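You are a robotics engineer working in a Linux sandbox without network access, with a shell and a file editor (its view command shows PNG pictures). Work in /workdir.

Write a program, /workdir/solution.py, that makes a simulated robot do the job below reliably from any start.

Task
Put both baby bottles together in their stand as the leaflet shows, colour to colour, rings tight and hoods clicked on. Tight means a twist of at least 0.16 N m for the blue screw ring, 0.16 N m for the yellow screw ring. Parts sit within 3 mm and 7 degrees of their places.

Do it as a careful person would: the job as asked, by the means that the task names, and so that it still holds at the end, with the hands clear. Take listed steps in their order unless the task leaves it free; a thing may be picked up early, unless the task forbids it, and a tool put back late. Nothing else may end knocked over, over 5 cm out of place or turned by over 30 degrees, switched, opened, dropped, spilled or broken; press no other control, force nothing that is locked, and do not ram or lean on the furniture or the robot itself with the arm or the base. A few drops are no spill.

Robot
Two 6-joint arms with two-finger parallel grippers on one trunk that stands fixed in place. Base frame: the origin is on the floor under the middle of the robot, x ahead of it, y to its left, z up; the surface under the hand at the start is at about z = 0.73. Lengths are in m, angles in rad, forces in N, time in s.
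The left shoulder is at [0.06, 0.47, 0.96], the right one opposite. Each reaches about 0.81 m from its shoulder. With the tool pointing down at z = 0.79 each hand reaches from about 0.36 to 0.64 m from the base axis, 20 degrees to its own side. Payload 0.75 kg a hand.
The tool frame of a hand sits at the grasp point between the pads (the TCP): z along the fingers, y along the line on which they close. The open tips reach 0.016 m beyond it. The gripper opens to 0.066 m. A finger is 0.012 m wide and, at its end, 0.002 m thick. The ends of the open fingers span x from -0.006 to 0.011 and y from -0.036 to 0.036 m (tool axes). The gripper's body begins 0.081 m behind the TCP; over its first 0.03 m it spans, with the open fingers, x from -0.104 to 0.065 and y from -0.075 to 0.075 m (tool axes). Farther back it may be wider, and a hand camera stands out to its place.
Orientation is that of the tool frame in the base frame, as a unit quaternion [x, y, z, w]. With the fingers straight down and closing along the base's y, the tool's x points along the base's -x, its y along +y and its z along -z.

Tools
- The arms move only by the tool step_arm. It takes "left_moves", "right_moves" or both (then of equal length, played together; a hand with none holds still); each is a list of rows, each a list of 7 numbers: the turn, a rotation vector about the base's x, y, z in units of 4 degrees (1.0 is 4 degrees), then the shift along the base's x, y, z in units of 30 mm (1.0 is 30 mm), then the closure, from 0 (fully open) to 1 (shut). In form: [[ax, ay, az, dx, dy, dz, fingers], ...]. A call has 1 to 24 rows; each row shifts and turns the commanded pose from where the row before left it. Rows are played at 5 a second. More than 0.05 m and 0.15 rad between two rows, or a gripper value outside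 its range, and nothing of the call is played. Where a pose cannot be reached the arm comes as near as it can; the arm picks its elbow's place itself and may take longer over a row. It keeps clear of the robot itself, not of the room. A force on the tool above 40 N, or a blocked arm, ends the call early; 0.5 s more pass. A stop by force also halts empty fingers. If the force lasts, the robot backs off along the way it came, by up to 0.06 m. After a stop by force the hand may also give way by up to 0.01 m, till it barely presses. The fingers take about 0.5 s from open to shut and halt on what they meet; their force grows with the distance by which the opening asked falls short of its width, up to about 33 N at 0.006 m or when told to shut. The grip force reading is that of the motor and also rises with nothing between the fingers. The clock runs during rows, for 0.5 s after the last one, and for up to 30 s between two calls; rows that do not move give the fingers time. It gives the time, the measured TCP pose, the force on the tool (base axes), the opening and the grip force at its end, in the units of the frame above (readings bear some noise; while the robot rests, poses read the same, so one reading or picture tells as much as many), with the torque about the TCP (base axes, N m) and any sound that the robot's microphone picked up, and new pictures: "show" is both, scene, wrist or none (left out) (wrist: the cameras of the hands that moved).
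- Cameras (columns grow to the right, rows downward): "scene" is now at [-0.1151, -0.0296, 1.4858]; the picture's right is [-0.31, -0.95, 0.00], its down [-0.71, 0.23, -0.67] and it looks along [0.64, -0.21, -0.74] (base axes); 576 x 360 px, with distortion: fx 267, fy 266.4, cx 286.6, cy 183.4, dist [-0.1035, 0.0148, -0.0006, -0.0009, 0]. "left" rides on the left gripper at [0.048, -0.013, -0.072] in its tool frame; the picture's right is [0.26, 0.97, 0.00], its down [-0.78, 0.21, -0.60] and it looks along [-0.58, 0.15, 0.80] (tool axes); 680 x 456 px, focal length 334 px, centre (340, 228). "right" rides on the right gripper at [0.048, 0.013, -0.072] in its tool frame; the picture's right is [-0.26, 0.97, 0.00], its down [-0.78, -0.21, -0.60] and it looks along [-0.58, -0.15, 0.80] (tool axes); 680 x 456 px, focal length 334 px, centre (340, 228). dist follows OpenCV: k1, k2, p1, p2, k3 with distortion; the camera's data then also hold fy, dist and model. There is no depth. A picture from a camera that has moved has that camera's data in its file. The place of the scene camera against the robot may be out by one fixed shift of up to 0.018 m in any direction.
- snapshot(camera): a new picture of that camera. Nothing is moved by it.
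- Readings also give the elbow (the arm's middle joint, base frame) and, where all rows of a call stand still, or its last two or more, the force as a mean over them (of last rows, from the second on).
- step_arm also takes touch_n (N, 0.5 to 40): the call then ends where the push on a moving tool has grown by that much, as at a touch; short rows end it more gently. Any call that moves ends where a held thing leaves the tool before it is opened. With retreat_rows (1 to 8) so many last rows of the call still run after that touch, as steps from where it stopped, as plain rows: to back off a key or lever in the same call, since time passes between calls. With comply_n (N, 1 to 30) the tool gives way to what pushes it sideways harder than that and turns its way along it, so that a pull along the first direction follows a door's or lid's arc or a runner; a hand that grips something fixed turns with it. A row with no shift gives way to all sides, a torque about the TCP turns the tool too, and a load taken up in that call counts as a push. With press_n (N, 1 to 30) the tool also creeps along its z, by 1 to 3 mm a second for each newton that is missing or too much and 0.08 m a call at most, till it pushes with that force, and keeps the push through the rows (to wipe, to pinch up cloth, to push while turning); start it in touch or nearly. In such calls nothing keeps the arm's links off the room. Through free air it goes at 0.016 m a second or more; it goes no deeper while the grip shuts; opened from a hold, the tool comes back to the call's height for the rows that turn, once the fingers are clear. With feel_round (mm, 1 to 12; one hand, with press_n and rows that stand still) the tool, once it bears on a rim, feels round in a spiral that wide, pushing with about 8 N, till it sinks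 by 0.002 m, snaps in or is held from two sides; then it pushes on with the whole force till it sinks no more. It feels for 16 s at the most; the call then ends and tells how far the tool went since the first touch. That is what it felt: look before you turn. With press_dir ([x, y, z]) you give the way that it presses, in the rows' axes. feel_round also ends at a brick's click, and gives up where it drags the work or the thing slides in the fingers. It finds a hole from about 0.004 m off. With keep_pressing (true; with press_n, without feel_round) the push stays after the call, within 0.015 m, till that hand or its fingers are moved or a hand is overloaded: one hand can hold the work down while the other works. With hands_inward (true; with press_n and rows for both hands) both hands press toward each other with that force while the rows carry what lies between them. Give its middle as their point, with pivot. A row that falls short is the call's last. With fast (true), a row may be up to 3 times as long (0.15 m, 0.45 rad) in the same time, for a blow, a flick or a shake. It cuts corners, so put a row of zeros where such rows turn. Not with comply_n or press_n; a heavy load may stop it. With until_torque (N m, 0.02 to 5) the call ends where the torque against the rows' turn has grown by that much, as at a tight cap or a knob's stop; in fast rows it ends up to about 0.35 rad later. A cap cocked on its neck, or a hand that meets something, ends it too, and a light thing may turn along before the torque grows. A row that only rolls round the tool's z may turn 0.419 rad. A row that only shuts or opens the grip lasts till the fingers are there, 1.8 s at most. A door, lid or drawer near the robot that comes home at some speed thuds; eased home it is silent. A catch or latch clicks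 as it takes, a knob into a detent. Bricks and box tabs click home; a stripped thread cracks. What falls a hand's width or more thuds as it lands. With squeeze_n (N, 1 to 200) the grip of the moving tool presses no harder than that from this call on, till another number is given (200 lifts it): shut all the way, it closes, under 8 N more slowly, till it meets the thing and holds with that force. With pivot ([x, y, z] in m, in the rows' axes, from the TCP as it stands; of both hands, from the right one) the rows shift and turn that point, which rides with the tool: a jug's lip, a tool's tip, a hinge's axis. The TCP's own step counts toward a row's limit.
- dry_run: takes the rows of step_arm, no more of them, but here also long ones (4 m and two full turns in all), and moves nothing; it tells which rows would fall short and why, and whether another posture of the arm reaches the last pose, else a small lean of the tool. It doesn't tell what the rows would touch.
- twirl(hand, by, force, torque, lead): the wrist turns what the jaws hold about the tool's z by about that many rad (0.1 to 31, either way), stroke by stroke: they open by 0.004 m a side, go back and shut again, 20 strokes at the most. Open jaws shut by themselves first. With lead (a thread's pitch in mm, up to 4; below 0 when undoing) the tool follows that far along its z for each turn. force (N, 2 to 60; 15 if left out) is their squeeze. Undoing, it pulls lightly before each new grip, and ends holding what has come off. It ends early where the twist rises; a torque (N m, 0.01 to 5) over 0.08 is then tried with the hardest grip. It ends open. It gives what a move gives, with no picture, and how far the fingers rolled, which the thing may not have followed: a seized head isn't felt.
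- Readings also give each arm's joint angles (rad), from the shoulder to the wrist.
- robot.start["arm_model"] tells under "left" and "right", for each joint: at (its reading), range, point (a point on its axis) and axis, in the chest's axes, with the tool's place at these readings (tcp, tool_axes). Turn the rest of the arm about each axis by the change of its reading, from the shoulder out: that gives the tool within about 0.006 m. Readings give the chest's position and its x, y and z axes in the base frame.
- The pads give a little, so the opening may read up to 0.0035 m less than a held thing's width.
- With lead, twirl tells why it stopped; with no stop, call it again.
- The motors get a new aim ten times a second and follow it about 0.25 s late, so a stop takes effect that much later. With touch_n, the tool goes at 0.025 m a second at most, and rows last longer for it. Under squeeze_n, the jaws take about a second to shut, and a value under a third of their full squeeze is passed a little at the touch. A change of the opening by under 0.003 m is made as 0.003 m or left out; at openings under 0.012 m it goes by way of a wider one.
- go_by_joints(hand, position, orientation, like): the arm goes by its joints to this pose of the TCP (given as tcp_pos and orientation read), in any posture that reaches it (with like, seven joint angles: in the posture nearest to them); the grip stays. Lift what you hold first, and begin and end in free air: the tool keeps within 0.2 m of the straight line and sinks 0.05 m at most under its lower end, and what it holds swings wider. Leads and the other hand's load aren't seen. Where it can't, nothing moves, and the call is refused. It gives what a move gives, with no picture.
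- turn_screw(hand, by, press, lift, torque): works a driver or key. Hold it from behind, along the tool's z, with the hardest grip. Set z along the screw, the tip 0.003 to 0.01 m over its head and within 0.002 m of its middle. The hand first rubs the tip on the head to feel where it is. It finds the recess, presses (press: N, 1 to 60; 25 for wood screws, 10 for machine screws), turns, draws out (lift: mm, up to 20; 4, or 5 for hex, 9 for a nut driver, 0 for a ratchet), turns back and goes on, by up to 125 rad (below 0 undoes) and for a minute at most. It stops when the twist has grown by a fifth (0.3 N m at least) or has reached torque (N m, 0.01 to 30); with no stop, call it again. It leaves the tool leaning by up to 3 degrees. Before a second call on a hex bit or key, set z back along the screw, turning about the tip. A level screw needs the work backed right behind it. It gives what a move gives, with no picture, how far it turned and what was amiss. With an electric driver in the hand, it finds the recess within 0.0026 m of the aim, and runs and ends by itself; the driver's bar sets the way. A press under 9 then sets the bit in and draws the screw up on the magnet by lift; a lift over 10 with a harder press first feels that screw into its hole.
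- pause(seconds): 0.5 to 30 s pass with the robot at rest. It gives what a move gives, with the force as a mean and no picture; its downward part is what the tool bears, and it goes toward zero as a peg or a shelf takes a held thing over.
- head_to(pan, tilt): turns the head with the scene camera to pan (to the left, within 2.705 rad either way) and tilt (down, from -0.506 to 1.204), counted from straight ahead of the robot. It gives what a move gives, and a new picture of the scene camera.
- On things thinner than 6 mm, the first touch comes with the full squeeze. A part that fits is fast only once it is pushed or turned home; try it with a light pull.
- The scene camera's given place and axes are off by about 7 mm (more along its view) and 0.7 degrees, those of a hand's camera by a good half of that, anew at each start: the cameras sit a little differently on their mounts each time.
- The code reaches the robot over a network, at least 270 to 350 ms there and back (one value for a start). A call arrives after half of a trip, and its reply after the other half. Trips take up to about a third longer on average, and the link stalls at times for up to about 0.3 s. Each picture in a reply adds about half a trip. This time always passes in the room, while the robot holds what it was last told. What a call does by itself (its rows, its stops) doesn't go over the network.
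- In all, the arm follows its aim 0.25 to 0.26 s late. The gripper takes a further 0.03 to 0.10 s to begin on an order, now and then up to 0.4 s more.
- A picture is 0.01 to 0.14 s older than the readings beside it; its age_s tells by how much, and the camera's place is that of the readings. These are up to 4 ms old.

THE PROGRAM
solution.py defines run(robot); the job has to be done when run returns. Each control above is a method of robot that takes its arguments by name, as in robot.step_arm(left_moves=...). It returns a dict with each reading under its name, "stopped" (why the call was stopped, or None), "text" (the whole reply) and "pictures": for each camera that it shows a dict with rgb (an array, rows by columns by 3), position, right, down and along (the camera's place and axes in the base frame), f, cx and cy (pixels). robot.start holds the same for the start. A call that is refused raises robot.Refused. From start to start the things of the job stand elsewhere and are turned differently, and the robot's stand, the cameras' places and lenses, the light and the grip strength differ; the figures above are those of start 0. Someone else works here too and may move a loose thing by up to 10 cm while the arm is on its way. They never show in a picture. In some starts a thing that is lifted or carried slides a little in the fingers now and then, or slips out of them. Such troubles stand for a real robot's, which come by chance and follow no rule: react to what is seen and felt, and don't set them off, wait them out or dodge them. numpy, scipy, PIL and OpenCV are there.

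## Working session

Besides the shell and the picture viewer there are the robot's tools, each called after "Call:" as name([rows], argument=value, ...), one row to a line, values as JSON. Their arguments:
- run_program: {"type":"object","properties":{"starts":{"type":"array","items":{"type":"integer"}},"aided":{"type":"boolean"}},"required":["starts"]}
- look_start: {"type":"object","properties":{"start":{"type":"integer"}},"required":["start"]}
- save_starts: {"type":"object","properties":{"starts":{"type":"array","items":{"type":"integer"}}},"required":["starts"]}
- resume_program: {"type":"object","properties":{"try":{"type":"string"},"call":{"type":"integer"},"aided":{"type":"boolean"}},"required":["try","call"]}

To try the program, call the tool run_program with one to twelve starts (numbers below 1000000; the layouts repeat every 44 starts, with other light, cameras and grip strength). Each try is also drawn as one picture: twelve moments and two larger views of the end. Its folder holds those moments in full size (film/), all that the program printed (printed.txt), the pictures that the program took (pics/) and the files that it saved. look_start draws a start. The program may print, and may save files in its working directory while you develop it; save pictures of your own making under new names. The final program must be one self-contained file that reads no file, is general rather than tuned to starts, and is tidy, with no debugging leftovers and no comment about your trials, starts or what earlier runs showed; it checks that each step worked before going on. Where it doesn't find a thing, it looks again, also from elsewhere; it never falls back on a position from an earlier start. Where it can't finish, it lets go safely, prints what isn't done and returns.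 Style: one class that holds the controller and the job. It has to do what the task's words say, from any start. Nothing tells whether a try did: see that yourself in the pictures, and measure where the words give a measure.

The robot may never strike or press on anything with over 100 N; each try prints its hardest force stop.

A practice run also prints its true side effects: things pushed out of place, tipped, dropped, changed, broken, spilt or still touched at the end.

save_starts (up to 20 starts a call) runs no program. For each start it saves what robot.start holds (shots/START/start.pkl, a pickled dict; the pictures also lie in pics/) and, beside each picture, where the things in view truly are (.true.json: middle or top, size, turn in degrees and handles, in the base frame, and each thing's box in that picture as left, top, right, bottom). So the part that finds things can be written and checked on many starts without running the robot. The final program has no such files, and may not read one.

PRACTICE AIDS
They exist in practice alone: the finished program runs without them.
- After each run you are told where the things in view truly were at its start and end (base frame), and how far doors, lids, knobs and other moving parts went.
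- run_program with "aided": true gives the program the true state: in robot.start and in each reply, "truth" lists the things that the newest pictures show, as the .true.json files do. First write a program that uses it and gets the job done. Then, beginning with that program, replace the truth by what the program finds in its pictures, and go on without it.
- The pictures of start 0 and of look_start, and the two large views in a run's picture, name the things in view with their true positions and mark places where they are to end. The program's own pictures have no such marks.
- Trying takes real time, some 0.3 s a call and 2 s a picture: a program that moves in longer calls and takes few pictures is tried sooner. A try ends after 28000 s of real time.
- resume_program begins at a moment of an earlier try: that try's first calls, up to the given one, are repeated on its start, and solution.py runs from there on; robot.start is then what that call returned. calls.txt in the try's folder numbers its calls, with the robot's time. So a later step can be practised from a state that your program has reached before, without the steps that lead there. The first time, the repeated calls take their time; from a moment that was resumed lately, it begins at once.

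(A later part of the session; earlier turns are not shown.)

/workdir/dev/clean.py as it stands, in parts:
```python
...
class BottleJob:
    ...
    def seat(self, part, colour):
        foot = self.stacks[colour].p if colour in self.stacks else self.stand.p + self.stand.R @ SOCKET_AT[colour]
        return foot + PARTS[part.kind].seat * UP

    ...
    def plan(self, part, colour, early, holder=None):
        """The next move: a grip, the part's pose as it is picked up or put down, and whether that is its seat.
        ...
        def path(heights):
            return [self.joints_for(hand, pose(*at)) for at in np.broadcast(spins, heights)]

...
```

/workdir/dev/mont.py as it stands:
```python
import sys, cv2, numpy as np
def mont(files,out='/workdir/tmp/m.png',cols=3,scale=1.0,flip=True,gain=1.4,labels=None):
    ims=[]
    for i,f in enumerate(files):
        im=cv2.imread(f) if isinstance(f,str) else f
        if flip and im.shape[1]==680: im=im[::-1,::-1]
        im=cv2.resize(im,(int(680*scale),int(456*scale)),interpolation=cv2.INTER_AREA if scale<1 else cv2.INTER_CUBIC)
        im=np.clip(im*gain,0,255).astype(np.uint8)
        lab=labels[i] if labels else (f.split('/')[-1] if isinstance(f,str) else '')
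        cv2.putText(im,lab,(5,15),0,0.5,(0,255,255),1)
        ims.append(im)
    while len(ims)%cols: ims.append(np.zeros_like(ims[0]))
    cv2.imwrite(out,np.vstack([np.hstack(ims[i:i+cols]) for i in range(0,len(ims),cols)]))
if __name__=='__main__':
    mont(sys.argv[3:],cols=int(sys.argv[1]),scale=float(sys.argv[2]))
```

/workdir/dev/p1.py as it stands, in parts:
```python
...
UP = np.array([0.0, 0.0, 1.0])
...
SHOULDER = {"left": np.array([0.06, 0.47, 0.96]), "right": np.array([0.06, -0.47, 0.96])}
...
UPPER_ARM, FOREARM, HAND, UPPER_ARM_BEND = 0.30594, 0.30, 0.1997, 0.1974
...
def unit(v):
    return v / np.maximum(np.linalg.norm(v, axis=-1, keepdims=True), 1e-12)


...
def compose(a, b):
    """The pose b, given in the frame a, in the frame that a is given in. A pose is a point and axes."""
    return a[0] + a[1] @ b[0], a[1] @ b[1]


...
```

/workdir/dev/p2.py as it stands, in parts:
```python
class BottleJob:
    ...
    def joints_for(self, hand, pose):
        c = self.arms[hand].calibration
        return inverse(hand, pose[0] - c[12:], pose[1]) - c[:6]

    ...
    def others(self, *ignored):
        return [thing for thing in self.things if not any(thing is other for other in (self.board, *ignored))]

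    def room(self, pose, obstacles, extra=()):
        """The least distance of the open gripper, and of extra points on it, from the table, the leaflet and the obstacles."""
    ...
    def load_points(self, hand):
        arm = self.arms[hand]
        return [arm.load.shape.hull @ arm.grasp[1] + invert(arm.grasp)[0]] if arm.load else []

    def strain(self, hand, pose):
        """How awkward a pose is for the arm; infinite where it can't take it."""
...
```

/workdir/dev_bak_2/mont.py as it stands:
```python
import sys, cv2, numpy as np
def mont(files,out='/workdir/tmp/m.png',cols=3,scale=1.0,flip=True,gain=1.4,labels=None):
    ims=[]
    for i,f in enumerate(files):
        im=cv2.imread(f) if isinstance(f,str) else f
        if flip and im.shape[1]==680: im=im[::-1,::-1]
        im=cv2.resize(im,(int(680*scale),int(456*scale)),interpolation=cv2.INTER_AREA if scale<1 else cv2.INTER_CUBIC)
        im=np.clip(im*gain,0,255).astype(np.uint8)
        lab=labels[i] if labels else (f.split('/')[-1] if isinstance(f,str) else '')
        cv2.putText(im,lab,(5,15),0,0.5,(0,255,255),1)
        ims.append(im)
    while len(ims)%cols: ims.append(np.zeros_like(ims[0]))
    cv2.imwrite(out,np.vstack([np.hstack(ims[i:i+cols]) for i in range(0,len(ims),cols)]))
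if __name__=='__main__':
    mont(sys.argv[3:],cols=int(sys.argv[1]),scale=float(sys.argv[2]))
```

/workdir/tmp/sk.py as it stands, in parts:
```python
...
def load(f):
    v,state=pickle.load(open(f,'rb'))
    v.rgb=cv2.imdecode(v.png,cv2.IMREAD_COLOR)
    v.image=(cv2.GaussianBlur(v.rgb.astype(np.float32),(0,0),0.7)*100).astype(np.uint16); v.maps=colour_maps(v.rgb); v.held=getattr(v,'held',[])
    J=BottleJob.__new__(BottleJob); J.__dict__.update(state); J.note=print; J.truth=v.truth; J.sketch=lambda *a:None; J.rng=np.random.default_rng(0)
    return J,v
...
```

```bash
cd /workdir; for r in 037_start7; do grep -v "guess\|confirm \|lower \|settle\|turn [0-9]\|held \|gripped" runs/$r/notes.txt | cut -c1-190 | awk '/!!/{for(i=NR-9;i<NR;i++) if(i>0) print a[i]; print; print "-----"} {a[NR]=$0}'; done
```

```text
      lined up 0 [0.2 1.1 0.1] tilt 0.030 TRUE d [1. 2.] z 0.854 tilt 0 mine z 0.8544
      stand 0.89 True moved [-0.1 -0.3 -0.9] yaw -0.1
   on seat 0.99 [-0.3  0.6  1.6] tilt 0.008 TRUE d [0. 1.] z 0.854 tilt 0 mine z 0.8552
== put the ring for the blue socket in place  call 209 t=529.5 cpu 49
   plan blue ring->blue right lean 0.40 low 0.003 cost 0.30+0.33 from [ 0.345 -0.302  0.737] to [0.448 0.039 0.855] tilt 0.00 early False
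      near blue ring 0.98 moved [-0.4  0.3  1.8]
      lowered miss [-1.3 -0.3  0.3] F [1.2, 0.9, 3.1] w 0.066
   plan blue ring->blue right lean 0.40 low 0.003 cost 0.00+0.33 from [ 0.344 -0.302  0.758] to [0.448 0.039 0.855] tilt 0.00 early False
      stand 0.00 False moved [0.  0.  0.2] yaw -0.1
  !! the stand isn't where it was t=576.5 calls=229
-----
   plan blue ring->blue right lean 0.40 low 0.003 cost 0.00+0.33 from [ 0.344 -0.302  0.758] to [0.448 0.039 0.855] tilt 0.00 early False
      stand 0.00 False moved [0.  0.  0.2] yaw -0.1
  !! the stand isn't where it was t=576.5 calls=229
      lowered miss [ 0.7  0.5 -0.3] F [-5.0, -2.3, 13.8] w 0.0536
   plan blue ring->blue right lean 0.40 low 0.003 cost 0.42+0.33 from [ 0.341 -0.24   0.74 ] to [0.448 0.039 0.855] tilt 0.00 early False
      near blue ring 0.95 moved [-0.6  0.7  1.2]
      lowered miss [0.1 0.7 1.9] F [0.7, -0.3, 1.9] w 0.0656
   plan blue ring->blue right lean 0.39 low 0.003 cost 0.00+0.33 from [ 0.341 -0.243  0.758] to [0.448 0.039 0.855] tilt 0.00 early False
      stand 0.00 False moved [0.  0.  0.2] yaw -0.1
  !! the stand isn't where it was t=623.4 calls=250
-----
   plan blue ring->blue right lean 0.39 low 0.003 cost 0.00+0.33 from [ 0.341 -0.243  0.758] to [0.448 0.039 0.855] tilt 0.00 early False
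      stand 0.00 False moved [0.  0.  0.2] yaw -0.1
  !! the stand isn't where it was t=623.4 calls=250
      lowered miss [ 0.6  1.2 -0.2] F [-4.9, -5.5, 10.8] w 0.0536
   plan blue ring->blue right lean 0.40 low 0.003 cost 0.42+0.33 from [ 0.342 -0.241  0.74 ] to [0.448 0.039 0.855] tilt 0.00 early False
      near blue ring 0.99 moved [-0.6  0.   1.2]
      lowered miss [0.5 1.3 2. ] F [-1.0, -0.4, 2.5] w 0.066
   plan blue ring->blue right lean 0.39 low 0.003 cost 0.00+0.34 from [ 0.34  -0.245  0.758] to [0.448 0.039 0.855] tilt 0.00 early False
      stand 0.00 False moved [0.  0.  0.2] yaw -0.1
  !! the stand isn't where it was t=668.8 calls=271
-----
   height 105.9 off [ 0.5 -1.3  0.4] TRUE z 0.853 rel 41 bottle -98.0 [0.451, -0.07, 0.804] stand yaw -90.0
      stand 0.77 True moved [ 0.  -0.2 -0.2] yaw 0.4
   height 104.2 off [ 0.7 -1.9  0.1] TRUE z 0.852 rel 202 bottle -98.0 [0.451, -0.07, 0.804] stand yaw -90.0
      stand 0.74 True moved [ 0.3 -0.  -0.2] yaw 0.5
   height 102.5 off [ 1.4 -1.9 -0.1] TRUE z 0.85 rel 3 bottle -100.0 [0.451, -0.07, 0.804] stand yaw -90.0
      stand 0.73 True moved [0.1 0.8 0.2] yaw 0.7
   height 100.8 off [ 1.3 -0.7  0.1] TRUE z 0.849 rel 165 bottle -106.0 [0.452, -0.069, 0.804] stand yaw -90.0
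      stand 0.85 True moved [-0.4 -0.3 -0.1] yaw 0.2
   ring 0.84 height 100.5 -> 103.1 TRUE z 0.849 rel 94 bottle -129.0 [0.451, -0.07, 0.804] stand yaw -90.0
  !! the yellow ring isn't tight t=1359.2 calls=554
-----
```

```bash
cd /workdir; for r in 037_start0 037_start20; do grep -v "guess\|confirm \|settle\|turn [0-9]" runs/$r/notes.txt | cut -c1-190 | awk '/!!/{for(i=NR-9;i<NR;i++) if(i>0) print a[i]; print; print "-----"} {a[NR]=$0}'; done; cat dev/dbg2.py; cat tmp/sk.py
```

```text
      lower 2 miss [-0.4  0.  -1.2] F [1.0, 1.5, 2.6] w 0.0265
      lowered miss [-0.9  0.1 -0. ] F [1.6, 1.5, 4.3] w 0.0265
      held 0.97 w 0.0265 foot [ 1.9  0.2 29.2] -> [ 1.9  0.1 29.4] axis [-0.091  0.011 -0.996] -> [-0.109  0.011 -0.994]
      lined up 0 [ 0.7 -0.  -0.2] tilt 0.023 TRUE d [1. 0.] z 0.854 tilt 0 mine z 0.8543
      stand 0.75 True moved [ 0.1 -0.6 -0.5] yaw 0.5
   on seat 0.92 [0.6 0.2 1.8] tilt 0.004 TRUE d [0. 1.] z 0.854 tilt 0 mine z 0.8556
== put the teat for the yellow socket in place  call 195 t=495.8 cpu 38
   plan tan teat->yellow right lean 0.20 low 0.0135 cost 0.36+0.05 from [ 0.555 -0.147  0.74 ] to [ 0.454 -0.22   0.854] tilt 0.00 early False
      near tan teat 0.19 moved [-3.   5.5  0.1]
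  !! the tan teat isn't where it was t=527.8 calls=206
-----
      lower 15 miss [-0.2  1.3 -0.4] F [-4.8, -2.7, 2.6] w 0.066
      lower 2 miss [-0.8  0.9 -0.9] F [-5.1, -2.5, 1.4] w 0.066
      lowered miss [-1.2  0.6 -0.2] F [0.0, -0.5, 1.7] w 0.066
      gripped 0.0276 9.4
      held 0.67 w 0.0263 foot [-5.   0.  24.3] -> [-4.   0.5 23.3] axis [ 0.389  0.    -0.921] -> [ 0.338  0.002 -0.941]
   plan tan teat->yellow right lean 0.35 low 0.0135 cost 0.00+0.15 from [ 0.531 -0.124  0.75 ] to [ 0.454 -0.22   0.854] tilt 0.00 early False
      held 0.77 w 0.0263 foot [-4.   0.5 23.3] -> [-4.2  0.2 24. ] axis [ 0.338  0.002 -0.941] -> [ 0.344  0.    -0.939]
      held 0.83 w 0.0263 foot [-4.2  0.2 24. ] -> [-4.5  0.4 24.8] axis [ 0.344  0.    -0.939] -> [ 0.352  0.001 -0.936]
      stand 0.50 False moved [0.4 0.5 0.2] yaw -0.5
  !! the stand isn't where it was t=604.3 calls=232
-----
      gripped 0.0528 32.7
      gripped 0.0460 32.6
      stand 0.75 True moved [-0.4 -0.1  1.1] yaw -0.3
   ring 0.87 height 100.5 -> 102.7 TRUE z 0.849 rel 190 bottle 32.0 [0.45, -0.221, 0.804] stand yaw -91.0
== put the hood for the blue socket in place  call 516 t=1315.4 cpu 72
   plan blue hood->blue right lean 0.40 low 0.008 cost 0.28+0.17 from [0.434 0.067 0.74 ] to [ 0.453 -0.113  0.863] tilt 0.00 early False
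      near blue hood 1.00 moved [-0.9 -0.7  0.9]
      lower 46 miss [-2.7 -2.1 -4.5] F [1.2, 2.0, 1.9] w 0.066
      lower 35 miss [-2.5 -2.  -5.2] F [1.3, 0.7, 2.5] w 0.066
  !! the right hand met something over the blue hood t=1345.4 calls=525
-----
      lower 2 miss [ 0.6 -0.1  0.7] F [0.3, 0.9, 2.1] w 0.0531
      lowered miss [ 0.1 -0.2 -0.5] F [1.2, 1.4, 7.6] w 0.0531
      held 0.88 w 0.0531 foot [-0.7 -0.3 72.8] -> [-0.5 -0.3 72.8] axis [ 0.014  0.004 -1.   ] -> [ 0.011  0.003 -1.   ]
      lined up 0 [-0.2  0.5  0.5] tilt 0.006 TRUE d [0. 0.] z 0.748 tilt 0 mine z 0.7486
      stand 0.78 True moved [ 0.2 -0.3 -0.3] yaw 0.3
   on seat 0.97 [0.2 1.2 0.8] tilt 0.001 TRUE d [0. 1.] z 0.748 tilt 0 mine z 0.7486
== put the teat for the blue socket in place  call 128 t=308.4 cpu 26
   plan tan teat->blue left lean 0.20 low 0.0135 cost 0.10+0.14 from [0.291 0.122 0.74 ] to [ 0.397 -0.007  0.854] tilt 0.00 early False
      near tan teat 0.00 moved [0. 0. 0.]
  !! the tan teat isn't where it was t=323.5 calls=132
-----
import pickle, time, os, copy
np.set_printoptions(linewidth=200, suppress=True, legacy="1.25")
TRUE_NAME={'bottle':'baby bottle','ring':'screw ring','hood':'bottle hood','teat':'bottle teat','stand':'bottle stand','board':'draining board'}
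def _note(self, text):
    with open("notes.txt", "a") as f: print(text, file=f)
    if text.startswith("=="): self.fails = 0
    if text.startswith("  !!"):
        self.fails = getattr(self, "fails", 0) + 1
        if self.fails >= 4: raise SystemExit
def _log(self, hand):
    self.calls = getattr(self, "calls", 0) + 1
    r = self.reading
    if "out of reach" in r["text"]: self.note("   ! " + r["text"][:400])
    if r["stopped"] or "heard" in r["text"]:
        self.note(f"   ! t={r['t']} call {self.calls} {r['stopped']} {[l for l in r['text'].splitlines() if l.startswith('heard')]}")
def _keep(self, view, rgb):
    if view.hand is None: self.calls = getattr(self, "calls", 0) + 1
    view.png = cv2.imencode(".png", rgb, [cv2.IMWRITE_PNG_COMPRESSION, 1])[1]
    view.truth = self.reading.get("truth"); view.t = self.reading.get("t"); view.call = self.calls
    self.truth = view.truth
def _slim(v): return SimpleNamespace(**{k: x for k, x in vars(v).items() if k not in ("image", "maps")})
def _dump_survey(self, scene, views):
    pickle.dump((_slim(scene), [_slim(v) for v in views]), open("survey.pkl", "wb"))
    if getattr(self, "only_survey", False): raise SystemExit
def _true(self, kind, colour, p):
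    c = [x for x in self.truth or [] if x['name'].endswith(TRUE_NAME[kind]) and (kind in ('teat','stand','board') or x['name'].startswith(colour))]
    return min(c, key=lambda x: np.linalg.norm(np.array(x['centre']) - p)) if c else None
def _true_offset(self, part, colour):
    a = _true(self, part.kind, part.colour, middle_of(part))
    b = _true(self, 'stand' if part.kind == 'bottle' else 'bottle', colour, part.p)
    if not (a and b): return ''
    at = about_z(np.radians(b['yaw'] + 90)) @ SOCKET_AT[colour] if part.kind == 'bottle' else 0
    return f"TRUE d {np.round((np.array(a['centre']) - b['centre'] - at)[:2] * 1000, 1)} z {a['foot_top_z'][0]} tilt {a['tilt']} mine z {part.p[2]:.4f}"
def _true_ring(self, colour):
    a, b, s = _true(self, 'ring', colour, 0), _true(self, 'bottle', colour, 0), _true(self, 'stand', colour, 0)
    return f"TRUE z {a['foot_top_z'][0]} rel {(a['yaw'] - b['yaw']) % 360:.0f} bottle {b['yaw']} {b['centre']} stand yaw {s and s['yaw']}" if a and b else ''
def _sketch(self, view, tag, part=None):
    os.makedirs("dbg", exist_ok=True)
    state = {k: v for k, v in vars(self).items() if k in ("things", "arms", "stand", "stacks", "loose", "board")}
    pickle.dump((_slim(view), state), open(f"dbg/{view.call:04d}_{tag}.pkl", "wb"))
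def _checkpoint(self, steps):
    if hasattr(self, "resume_steps"):
        del steps[:len(steps) - self.__dict__.pop("resume_steps")]
    self.calls = getattr(self, "calls", 0)
    self.note(f"== {steps[0][0]}  call {self.calls} t={self.reading['t']} cpu {time.process_time():.0f}")
    os.makedirs("dbg", exist_ok=True)
    pickle.dump({k: v for k, v in vars(self).items() if k not in ("robot", "reading")} | {"resume_steps": len(steps)}, open(f"dbg/cp_{self.calls}.pkl", "wb"))
    if len(steps) <= getattr(self, "stop_at", 0): raise SystemExit
for _n in ("note", "log", "keep", "dump_survey", "true_offset", "true_ring", "sketch", "checkpoint"):
    setattr(BottleJob, _n, globals()["_" + _n])
def resume(robot, path, stop_at=0):
    J = BottleJob(robot); J.__dict__.update(pickle.load(open(path, "rb"))); J.stop_at = stop_at
    try: J.run()
    except SystemExit: pass
def run(robot):
    try: BottleJob(robot).run()
    except SystemExit: print("debug stop")
import sys; sys.path.insert(0,'dev')
from job import *
from mont import mont
import glob
def load(f):
    v,state=pickle.load(open(f,'rb'))
    v.rgb=cv2.imdecode(v.png,cv2.IMREAD_COLOR)
    v.image=(cv2.GaussianBlur(v.rgb.astype(np.float32),(0,0),0.7)*100).astype(np.uint16); v.maps=colour_maps(v.rgb); v.held=getattr(v,'held',[])
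    J=BottleJob.__new__(BottleJob); J.__dict__.update(state); J.note=print; J.truth=v.truth; J.sketch=lambda *a:None; J.rng=np.random.default_rng(0)
    return J,v
def draw(v,things,s=1,gain=1.3,only=None):
    im=np.clip(cv2.resize(v.rgb[...,::-1],None,fx=s,fy=s,interpolation=cv2.INTER_CUBIC)*gain,0,255).astype(np.uint8)
    for t in only or things:
        l=outline(v,t,things)
        for p,k in zip((l.pixels+.5)*s-.5,l.edge): cv2.circle(im,tuple(np.round(p*8).astype(int)),8,[(0,0,255),(0,255,0),(255,0,255)][k],-1,shift=3)
    return im
def files(run,calls):
    return [f for f in sorted(glob.glob(f'runs/{run}/dbg/0*.pkl')) if int(f.split('/')[-1][:4]) in calls]
if __name__=='__main__':
    fs=files(sys.argv[1],eval(sys.argv[2])); ims=[]
    for f in fs:
        J,v=load(f); ims.append(draw(v,J.things))
    cols=int(sys.argv[3]) if len(sys.argv)>3 else 2
    mont(ims,cols=cols,scale=float(sys.argv[4]) if len(sys.argv)>4 else 1.0,gain=1.0,labels=[f.split('/')[-1] for f in fs])
```

```bash
cd /workdir; ls runs/037_start7/dbg | sed -n 1,400p | tr '\n' ' ' | cut -c1-3000; python3 tmp/sk.py 037_start7 "range(222,230)" 2 1.0
```

```text
0054_near.pkl 0064_held.pkl 0066_held.pkl 0080_near.pkl 0092_held.pkl 0094_held.pkl 0094_stand.pkl 0096_held.pkl 0096_stand.pkl 0099_held.pkl 0099_stand.pkl 0101_held.pkl 0101_stand.pkl 0106_held.pkl 0110_seat.pkl 0110_stand.pkl 0115_near.pkl 0127_held.pkl 0129_held.pkl 0129_stand.pkl 0131_held.pkl 0131_stand.pkl 0135_held.pkl 0135_stand.pkl 0138_held.pkl 0138_stand.pkl 0143_held.pkl 0147_seat.pkl 0147_stand.pkl 0152_near.pkl 0161_held.pkl 0163_held.pkl 0163_stand.pkl 0165_held.pkl 0165_stand.pkl 0168_held.pkl 0168_stand.pkl 0171_held.pkl 0171_stand.pkl 0174_held.pkl 0178_seat.pkl 0178_stand.pkl 0183_near.pkl 0192_held.pkl 0194_held.pkl 0194_stand.pkl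 0196_held.pkl 0196_stand.pkl 0199_held.pkl 0199_stand.pkl 0202_held.pkl 0202_stand.pkl 0205_held.pkl 0209_seat.pkl 0209_stand.pkl 0220_near.pkl 0228_held.pkl 0229_stand.pkl 0241_near.pkl 0249_held.pkl 0250_stand.pkl 0262_near.pkl 0270_held.pkl 0271_stand.pkl 0284_near.pkl 0293_held.pkl 0296_held.pkl 0308_near.pkl 0316_held.pkl 0318_held.pkl 0318_stand.pkl 0320_held.pkl 0320_stand.pkl 0323_held.pkl 0323_stand.pkl 0329_held.pkl 0329_stand.pkl 0335_held.pkl 0335_stand.pkl 0338_held.pkl 0342_seat.pkl 0342_stand.pkl 0347_stand.pkl 0349_stand.pkl 0356_stand.pkl 0365_stand.pkl 0373_stand.pkl 0385_stand.pkl 0393_stand.pkl 0406_stand.pkl 0425_stand.pkl 0436_stand.pkl 0442_near.pkl 0450_held.pkl 0452_held.pkl 0452_stand.pkl 0454_held.pkl 0454_stand.pkl 0457_held.pkl 0457_stand.pkl 0462_held.pkl 0462_stand.pkl 0466_held.pkl 0466_stand.pkl 0472_held.pkl 0472_stand.pkl 0475_held.pkl 0479_seat.pkl 0479_stand.pkl 0485_stand.pkl 0487_stand.pkl 0494_stand.pkl 0504_stand.pkl 0514_stand.pkl 0525_stand.pkl 0538_stand.pkl 0554_stand.pkl 0560_stand.pkl 0562_stand.pkl 0569_stand.pkl 0579_stand.pkl 0584_near.pkl 0594_held.pkl 0596_held.pkl 0596_stand.pkl 0598_held.pkl 0598_stand.pkl 0601_held.pkl 0601_stand.pkl 0607_held.pkl 0607_stand.pkl 0610_held.pkl 0614_seat.pkl 0614_stand.pkl 0619_stand.pkl 0630_stand.pkl 0640_near.pkl 0651_held.pkl 0654_held.pkl 0654_stand.pkl 0656_held.pkl 0656_stand.pkl 0659_held.pkl 0659_stand.pkl 0662_held.pkl 0662_stand.pkl 0665_held.pkl 0669_seat.pkl 0669_stand.pkl 0674_stand.pkl 0684_stand.pkl cp_0.pkl cp_110.pkl cp_147.pkl cp_178.pkl cp_209.pkl cp_342.pkl cp_436.pkl cp_44.pkl cp_479.pkl cp_579.pkl cp_614.pkl cp_630.pkl cp_669.pkl 
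```

```bash
cd /workdir; cat > tmp/t1.py <<'E'
import sys; sys.path.insert(0,'tmp')
from sk import *
J,v=load('runs/037_start7/dbg/0229_stand.pkl')
hand='right'; arm=J.arms[hand]; part=arm.load
(g),frame,seated=J.plan(part,'blue',False,hand)
pose=compose((J.seat(part,'blue')+0.056*UP,frame[1]),arm.grasp)
print(pose, J.strain(hand,pose))
across = unit(pose[1][:, 1] * [1, 1, 0])
backward = np.cross(UP, across) * (0.015 + 0.1 * pose[1][2, 0])
print(across,backward)
obstacles=J.others(arm.load)
for side in (1,-1,.5,-.5,0):
    for lift in np.arange(0,0.1,0.015):
        p=(pose[0] + 0.065 * side * across + backward + lift * UP, pose[1])
        print(side,round(lift,3),round(J.strain(hand,p),2),round(J.room(p,obstacles,J.load_points(hand)),4), np.round(J.joints_for(hand,p),2), round(np.linalg.norm(p[0]-HAND*p[1][:,2]-SHOULDER[hand]),3))
E
python3 tmp/t1.py
```

```text
   plan blue ring->blue right lean 0.40 low 0.003 cost 0.00+0.33 from [ 0.344 -0.302  0.758] to [0.448 0.039 0.855] tilt 0.00 early False
(array([0.44572538, 0.03577644, 0.93107628]), array([[-0.65127734, -0.70710664,  0.27538706],
       [-0.65127568,  0.70710693,  0.27539024],
       [-0.38945836,  0.00000253, -0.92104407]])) 0.18888250288100572
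[-0.70710664  0.70710693  0.        ] [ 0.01693227  0.01693226 -0.        ]
1 0.0 inf 0.0179 [ 1.04  1.02  0.4  -0.1   1.33  0.23] 0.616
1 0.015 inf 0.0295 [ 1.04  1.    0.4  -0.1   1.35  0.23] 0.62
1 0.03 inf 0.0433 [ 1.04  0.97  0.4  -0.1   1.38  0.23] 0.624
1 0.045 inf 0.0569 [ 1.04  0.95  0.4  -0.1   1.4   0.23] 0.628
1 0.06 inf 0.071 [ 1.04  0.93  0.4  -0.1   1.42  0.23] 0.633
1 0.075 inf 0.0854 [ 1.04  0.91  0.4  -0.1   1.44  0.22] 0.639
1 0.09 inf 0.1 [ 1.04  0.88  0.4  -0.1   1.47  0.22] 0.644
-1 0.0 inf 0.0179 [ 0.82  0.95  0.52 -0.02  1.27  0.01] 0.597
-1 0.015 inf 0.0295 [ 0.82  0.98  0.42 -0.01  1.34  0.01] 0.601
-1 0.03 inf 0.0433 [ 0.82  0.96  0.4  -0.01  1.37  0.01] 0.606
-1 0.045 inf 0.0569 [ 0.82  0.94  0.4  -0.01  1.4   0.01] 0.611
-1 0.06 inf 0.071 [ 0.82  0.92  0.4  -0.01  1.42  0.01] 0.616
-1 0.075 inf 0.0854 [ 0.82  0.89  0.4  -0.01  1.44  0.01] 0.621
-1 0.09 inf 0.1 [ 0.82  0.87  0.4  -0.01  1.47  0.01] 0.627
0.5 0.0 inf 0.0077 [ 0.99  1.02  0.4  -0.08  1.33  0.18] 0.608
0.5 0.015 inf 0.0227 [ 0.99  0.99  0.4  -0.08  1.35  0.18] 0.612
0.5 0.03 inf 0.0377 [ 0.99  0.97  0.4  -0.08  1.38  0.18] 0.617
0.5 0.045 inf 0.0527 [ 0.99  0.95  0.4  -0.08  1.4   0.17] 0.621
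0.5 0.06 inf 0.0677 [ 0.99  0.92  0.4  -0.08  1.42  0.17] 0.626
0.5 0.075 inf 0.0827 [ 0.99  0.9   0.4  -0.08  1.44  0.17] 0.632
0.5 0.09 inf 0.0977 [ 0.99  0.88  0.4  -0.08  1.47  0.17] 0.637
-0.5 0.0 inf 0.0077 [ 0.88  0.97  0.48 -0.04  1.29  0.07] 0.599
-0.5 0.015 inf 0.0227 [ 0.88  0.99  0.4  -0.04  1.35  0.07] 0.603
-0.5 0.03 inf 0.0377 [ 0.88  0.96  0.4  -0.04  1.37  0.07] 0.608
-0.5 0.045 inf 0.0527 [ 0.88  0.94  0.4  -0.04  1.4   0.07] 0.613
-0.5 0.06 inf 0.0677 [ 0.88  0.92  0.4  -0.04  1.42  0.07] 0.618
-0.5 0.075 inf 0.0827 [ 0.88  0.9   0.4  -0.04  1.44  0.06] 0.623
-0.5 0.09 inf 0.0977 [ 0.88  0.87  0.4  -0.04  1.47  0.06] 0.629
0 0.0 inf 0.0077 [ 0.93  1.01  0.4  -0.06  1.33  0.12] 0.603
0 0.015 inf 0.0227 [ 0.93  0.99  0.4  -0.06  1.35  0.12] 0.607
0 0.03 inf 0.0377 [ 0.93  0.97  0.4  -0.06  1.38  0.12] 0.611
0 0.045 inf 0.0527 [ 0.93  0.94  0.4  -0.06  1.4   0.12] 0.616
0 0.06 inf 0.0677 [ 0.93  0.92  0.4  -0.06  1.42  0.12] 0.621
0 0.075 inf 0.0827 [ 0.93  0.9   0.4  -0.06  1.44  0.12] 0.627
0 0.09 inf 0.0977 [ 0.93  0.88  0.4  -0.06  1.47  0.12] 0.632
```

```bash
cd /workdir; grep -h "^   ring " runs/03[3-7]_*/notes.txt | cut -c1-70; python3 tmp/sk.py 037_start0 "range(228,233)" 2 1.0; ls runs/037_start0/dbg | grep "^02[23]"
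```

```text
   ring 0.83 height 107.0 -> 107.7 TRUE z 0.855 rel 227 bottle -66.0 [
   ring 0.71 height 107.7 -> 107.6 TRUE z 0.855 rel 227 bottle -66.0 [
   ring 0.77 height 107.6 -> 106.2 TRUE z 0.853 rel 26 bottle -69.0 [0
   ring 0.76 height 106.2 -> 104.8 TRUE z 0.852 rel 184 bottle -69.0 [
   ring 0.77 height 104.8 -> 103.2 TRUE z 0.85 rel 341 bottle -64.0 [0
   ring 0.81 height 103.2 -> 101.4 TRUE z 0.849 rel 140 bottle -66.0 [
   ring 0.80 height 101.4 -> 100.7 TRUE z 0.849 rel 77 bottle -93.0 [0
   ring 0.93 height 107.0 -> 107.4 TRUE z 0.855 rel 335 bottle 66.0 [0
   ring 0.74 height 107.4 -> 107.0 TRUE z 0.855 rel 335 bottle 66.0 [0
   ring 0.65 height 107.0 -> 106.9 TRUE z 0.853 rel 133 bottle 64.0 [0
   ring 0.58 height 106.9 -> 106.4 TRUE z 0.852 rel 291 bottle 63.0 [0
   ring 0.70 height 106.4 -> 103.4 TRUE z 0.85 rel 89 bottle 63.0 [0.4
   ring 0.62 height 103.4 -> 102.8 TRUE z 0.849 rel 250 bottle 60.0 [0
   ring 0.73 height 102.8 -> 102.3 TRUE z 0.849 rel 192 bottle 12.0 [0
   ring 0.76 height 102.3 -> 101.1 TRUE z 0.849 rel 191 bottle -32.0 [
   ring 0.85 height 107.0 -> 107.3 TRUE z 0.855 rel 358 bottle -113.0 
   ring 0.83 height 107.3 -> 106.6 TRUE z 0.855 rel 358 bottle -113.0 
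   ring 0.80 height 106.6 -> 106.0 TRUE z 0.854 rel 223 bottle -115.0 
   ring 0.78 height 106.0 -> 104.9 TRUE z 0.853 rel 88 bottle -116.0 [
   ring 0.77 height 104.9 -> 104.0 TRUE z 0.852 rel 315 bottle -118.0 
   ring 0.72 height 104.0 -> 102.8 TRUE z 0.85 rel 180 bottle -119.0 [
   ring 0.72 height 102.8 -> 101.8 TRUE z 0.849 rel 46 bottle -121.0 [
   ring 0.73 height 101.8 -> 101.1 TRUE z 0.849 rel 272 bottle -123.0 
   ring 0.79 height 101.1 -> 100.6 TRUE z 0.849 rel 208 bottle -150.0 
   ring 0.86 height 107.0 -> 107.9 TRUE z 0.855 rel 313 bottle 169.0 [
   ring 0.65 height 107.9 -> 108.0 TRUE z 0.855 rel 313 bottle 169.0 [
   ring 0.73 height 108.0 -> 106.1 TRUE z 0.853 rel 110 bottle 167.0 [
   ring 0.70 height 106.1 -> 103.9 TRUE z 0.852 rel 269 bottle 165.0 [
   ring 0.71 height 103.9 -> 101.9 TRUE z 0.85 rel 67 bottle 163.0 [0.
   ring 0.72 height 101.9 -> 101.0 TRUE z 0.849 rel 225 bottle 161.0 [
   ring 0.72 height 101.0 -> 100.8 TRUE z 0.849 rel 163 bottle 139.0 [
   ring 0.83 height 107.0 -> 107.6 TRUE z 0.855 rel 318 bottle 54.0 [0
   ring 0.75 height 107.6 -> 107.5 TRUE z 0.855 rel 318 bottle 54.0 [0
   ring 0.72 height 107.5 -> 106.0 TRUE z 0.853 rel 115 bottle 46.0 [0
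   ring 0.61 height 106.0 -> 105.1 TRUE z 0.852 rel 271 bottle 43.0 [0
   ring 0.83 height 105.1 -> 104.3 TRUE z 0.852 rel 269 bottle 42.0 [0
   ring 0.75 height 104.3 -> 104.0 TRUE z 0.852 rel 269 bottle 42.0 [0
   ring 0.70 height 104.0 -> 102.6 TRUE z 0.85 rel 69 bottle 38.0 [0.4
   ring 0.72 height 102.6 -> 101.2 TRUE z 0.849 rel 228 bottle 35.0 [0
   ring 0.78 height 101.2 -> 100.7 TRUE z 0.849 rel 177 bottle -24.0 [
   ring 0.92 height 107.0 -> 107.6 TRUE z 0.855 rel 67 bottle -127.0 [
   ring 0.90 height 107.6 -> 107.5 TRUE z 0.855 rel 67 bottle -127.0 [
   ring 0.87 height 107.5 -> 106.0 TRUE z 0.854 rel 270 bottle -130.0 
   ring 0.87 height 106.0 -> 104.3 TRUE z 0.852 rel 113 bottle -131.0 
   ring 0.90 height 104.3 -> 102.8 TRUE z 0.851 rel 315 bottle -132.0 
   ring 0.88 height 102.8 -> 101.3 TRUE z 0.85 rel 159 bottle -134.0 [
   ring 0.87 height 101.3 -> 100.5 TRUE z 0.849 rel 2 bottle -136.0 [0
   ring 0.91 height 100.5 -> 100.4 TRUE z 0.849 rel 290 bottle -178.0 
   ring 0.84 height 107.0 -> 107.4 TRUE z 0.855 rel 195 bottle 111.0 [
   ring 0.65 height 107.4 -> 106.9 TRUE z 0.855 rel 195 bottle 111.0 [
   ring 0.73 height 106.9 -> 105.4 TRUE z 0.853 rel 352 bottle 108.0 [
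   ring 0.76 height 105.4 -> 103.7 TRUE z 0.852 rel 151 bottle 106.0 [
   ring 0.77 height 103.7 -> 101.7 TRUE z 0.85 rel 307 bottle 105.0 [0
   ring 0.71 height 101.7 -> 100.7 TRUE z 0.849 rel 106 bottle 103.0 [
   ring 0.76 height 100.7 -> 100.1 TRUE z 0.849 rel 50 bottle 71.0 [0.
   ring 0.88 height 107.0 -> 107.0 TRUE z 0.855 rel 232 bottle -130.0 
   ring 0.94 height 100.5 -> 101.3 TRUE z 0.849 rel 84 bottle -161.0 [
   ring 0.86 height 107.0 -> 107.3 TRUE z 0.855 rel 342 bottle -123.0 
   ring 0.79 height 100.5 -> 102.0 TRUE z 0.849 rel 192 bottle 178.0 [
   ring 0.90 height 107.0 -> 106.9 TRUE z 0.855 rel 133 bottle -61.0 [
   ring 0.87 height 100.5 -> 102.2 TRUE z 0.849 rel 352 bottle -119.0 
   ring 0.80 height 107.0 -> 107.6 TRUE z 0.855 rel 338 bottle 64.0 [0
   ring 0.87 height 100.5 -> 102.7 TRUE z 0.849 rel 190 bottle 32.0 [0
   ring 0.86 height 107.0 -> 106.9 TRUE z 0.855 rel 358 bottle 15.0 [0
   ring 0.93 height 100.5 -> 102.0 TRUE z 0.849 rel 240 bottle -44.0 [
   ring 0.79 height 107.0 -> 107.4 TRUE z 0.855 rel 218 bottle -147.0 
   ring 0.82 height 100.5 -> 102.6 TRUE z 0.849 rel 75 bottle 159.0 [0
   ring 0.94 height 107.0 -> 107.2 TRUE z 0.855 rel 191 bottle 12.0 [0
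   ring 0.92 height 100.5 -> 102.5 TRUE z 0.849 rel 52 bottle -20.0 [0
   ring 0.89 height 107.0 -> 107.2 TRUE z 0.855 rel 117 bottle -107.0 
   ring 0.78 height 100.5 -> 102.7 TRUE z 0.849 rel 337 bottle -155.0 
   ring 0.80 height 107.0 -> 106.7 TRUE z 0.855 rel 189 bottle 117.0 [
   ring 0.94 height 100.5 -> 102.0 TRUE z 0.849 rel 42 bottle 86.0 [0.
   ring 0.85 height 107.0 -> 107.5 TRUE z 0.855 rel 240 bottle -96.0 [
   ring 0.84 height 100.5 -> 103.1 TRUE z 0.849 rel 94 bottle -129.0 [
   ring 0.85 height 103.1 -> 101.6 TRUE z 0.849 rel 94 bottle -129.0 [
   ring 0.80 height 101.2 -> 102.6 TRUE z 0.849 rel 93 bottle -179.0 [
0227_held.pkl
0230_held.pkl
0230_stand.pkl
0232_held.pkl
0232_stand.pkl
```

View /workdir/tmp/m.png

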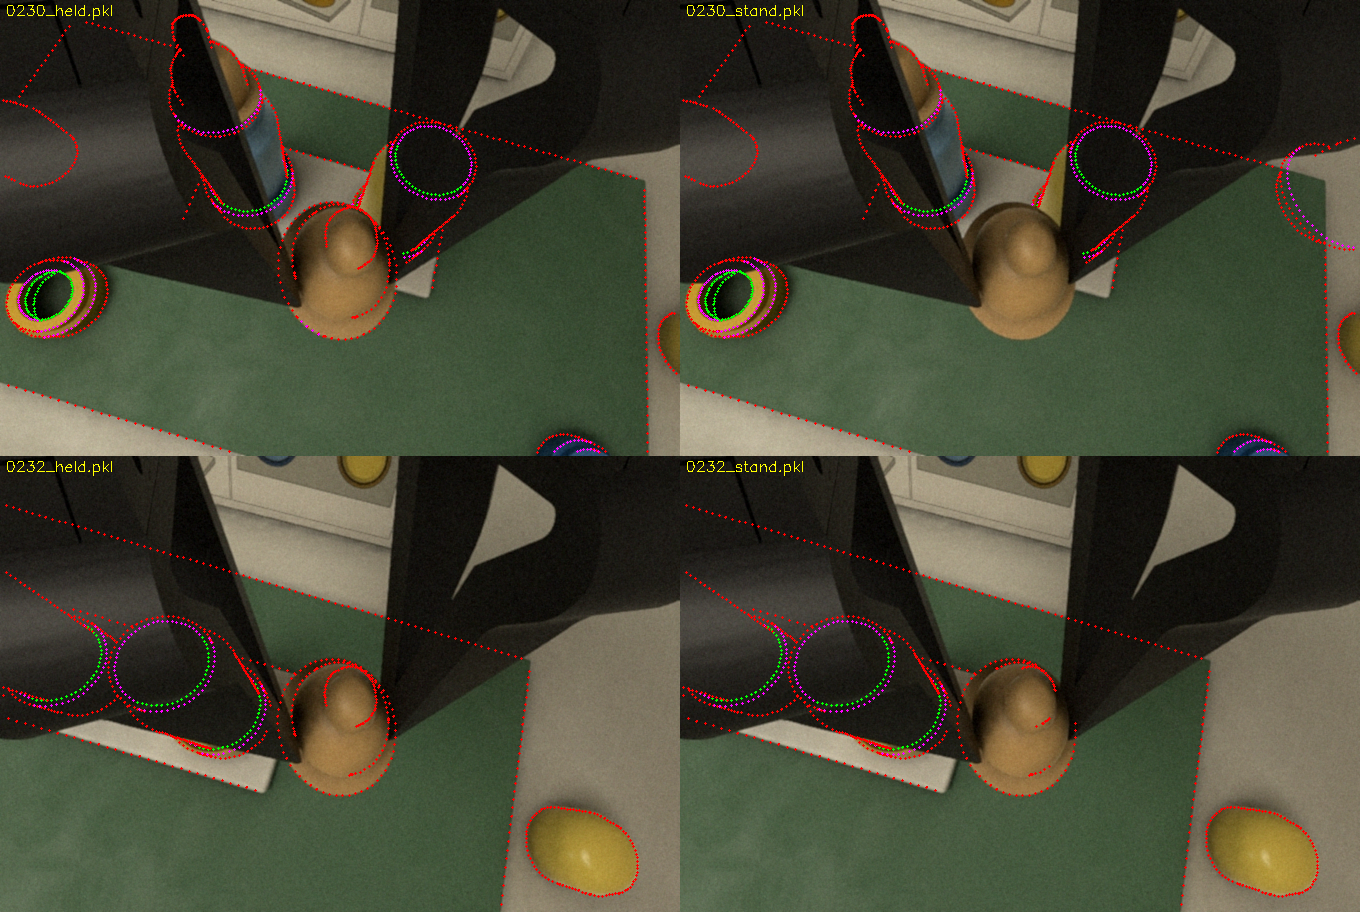

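```bash
cd /workdir; grep -n "met something" runs/037_start0/notes.txt; awk '/== put the hood for the blue/{f=1} f{print; n++} n>32{exit}' runs/037_start0/notes.txt | grep -v confirm | cut -c1-170; grep -h "settle 4" runs/03[5-7]*/notes.txt | head -30; grep -c "settle 0" runs/03[5-7]*/notes.txt
```

```text
474:  !! the right hand met something over the blue hood t=1345.4 calls=525
== put the hood for the blue socket in place  call 516 t=1315.4 cpu 72
   plan blue hood->blue right lean 0.40 low 0.008 cost 0.28+0.17 from [0.434 0.067 0.74 ] to [ 0.453 -0.113  0.863] tilt 0.00 early False
      near blue hood 1.00 moved [-0.9 -0.7  0.9]
      settle 0 miss [4.1 2.7 6.5] 0.023
      settle 1 miss [-1.5 -0.8 -0.2] 0.009
      lower 46 miss [-2.7 -2.1 -4.5] F [1.2, 2.0, 1.9] w 0.066
      lower 35 miss [-2.5 -2.  -5.2] F [1.3, 0.7, 2.5] w 0.066
  !! the right hand met something over the blue hood t=1345.4 calls=525
   plan blue hood->blue right lean 0.40 low 0.008 cost 0.27+0.17 from [0.433 0.066 0.741] to [ 0.453 -0.113  0.863] tilt 0.00 early False
      near blue hood 0.98 moved [0.2 0.3 0.4]
      settle 0 miss [-2.3 -1.5 -4.6] 0.018
      settle 1 miss [-0.3  0.2  0.1] 0.003
      lower 46 miss [-0.6 -0.6 -1.4] F [-1.5, 0.0, 1.7] w 0.066
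      lower 35 miss [-0.2  0.2 -0.9] F [0.1, 1.4, 2.6] w 0.066
      lower 24 miss [0.5 1.6 3. ] F [-4.1, -5.0, 1.2] w 0.066
      lower 13 miss [0.4 1.5 2. ] F [-3.6, -4.6, 2.1] w 0.066
      lower 2 miss [-0.2  0.5 -1.3] F [-4.0, -3.9, 2.7] w 0.066
      lowered miss [-0.2  1.   1.7] F [-3.8, -4.7, 2.9] w 0.066
      gripped 0.0517 7.9
      held 0.98 w 0.0517 foot [ 6.   0.  21.1] -> [ 4.4  0.2 22.2] axis [-0.389  0.    -0.921] -> [-0.389 -0.001 -0.921]
   plan blue hood->blue right lean 0.40 low 0.008 cost 0.00+0.17 from [0.43  0.06  0.743] to [ 0.453 -0.113  0.863] tilt 0.00 early False
      held 0.98 w 0.0517 foot [ 4.4  0.2 22.2] -> [ 4.4  0.2 22.2] axis [-0.389 -0.001 -0.921] -> [-0.388 -0.002 -0.921]
      held 0.95 w 0.0517 foot [ 4.4  0.2 22.2] -> [ 4.5  0.1 22.1] axis [-0.388 -0.002 -0.921] -> [-0.387 -0.    -0.922]
      stand 0.79 True moved [-0.1  0.7 -0. ] yaw 0.0
      settle 0 miss [-0.2 -2.1 -3.1] 0.002
      settle 1 miss [-1.  -1.4 -1.1] 0.004
      held 0.93 w 0.0517 foot [ 4.5  0.1 22.1] -> [ 4.4  0.2 22.3] axis [-0.387 -0.    -0.922] -> [-0.387 -0.001 -0.922]
      settle 4 miss [0.4 0.5 0.7] 0.004
      settle 4 miss [-0.1 -0.2 -0.6] 0.011
      settle 4 miss [-0.5 -0.9 -0.1] 0.009
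      settle 4 miss [0.9 0.8 1.8] 0.015
      settle 4 miss [0.3 0.3 0.4] 0.010
      settle 4 miss [-0.1 -0.5 -1.7] 0.003
      settle 4 miss [-0.8  0.1  0.1] 0.003
runs/035_start0/notes.txt:9
runs/035_start13/notes.txt:17
runs/035_start41/notes.txt:6
runs/035_start5/notes.txt:52
runs/036_start13/notes.txt:0
runs/037_start0/notes.txt:51
runs/037_start20/notes.txt:49
runs/037_start41/notes.txt:53
runs/037_start7/notes.txt:58
```

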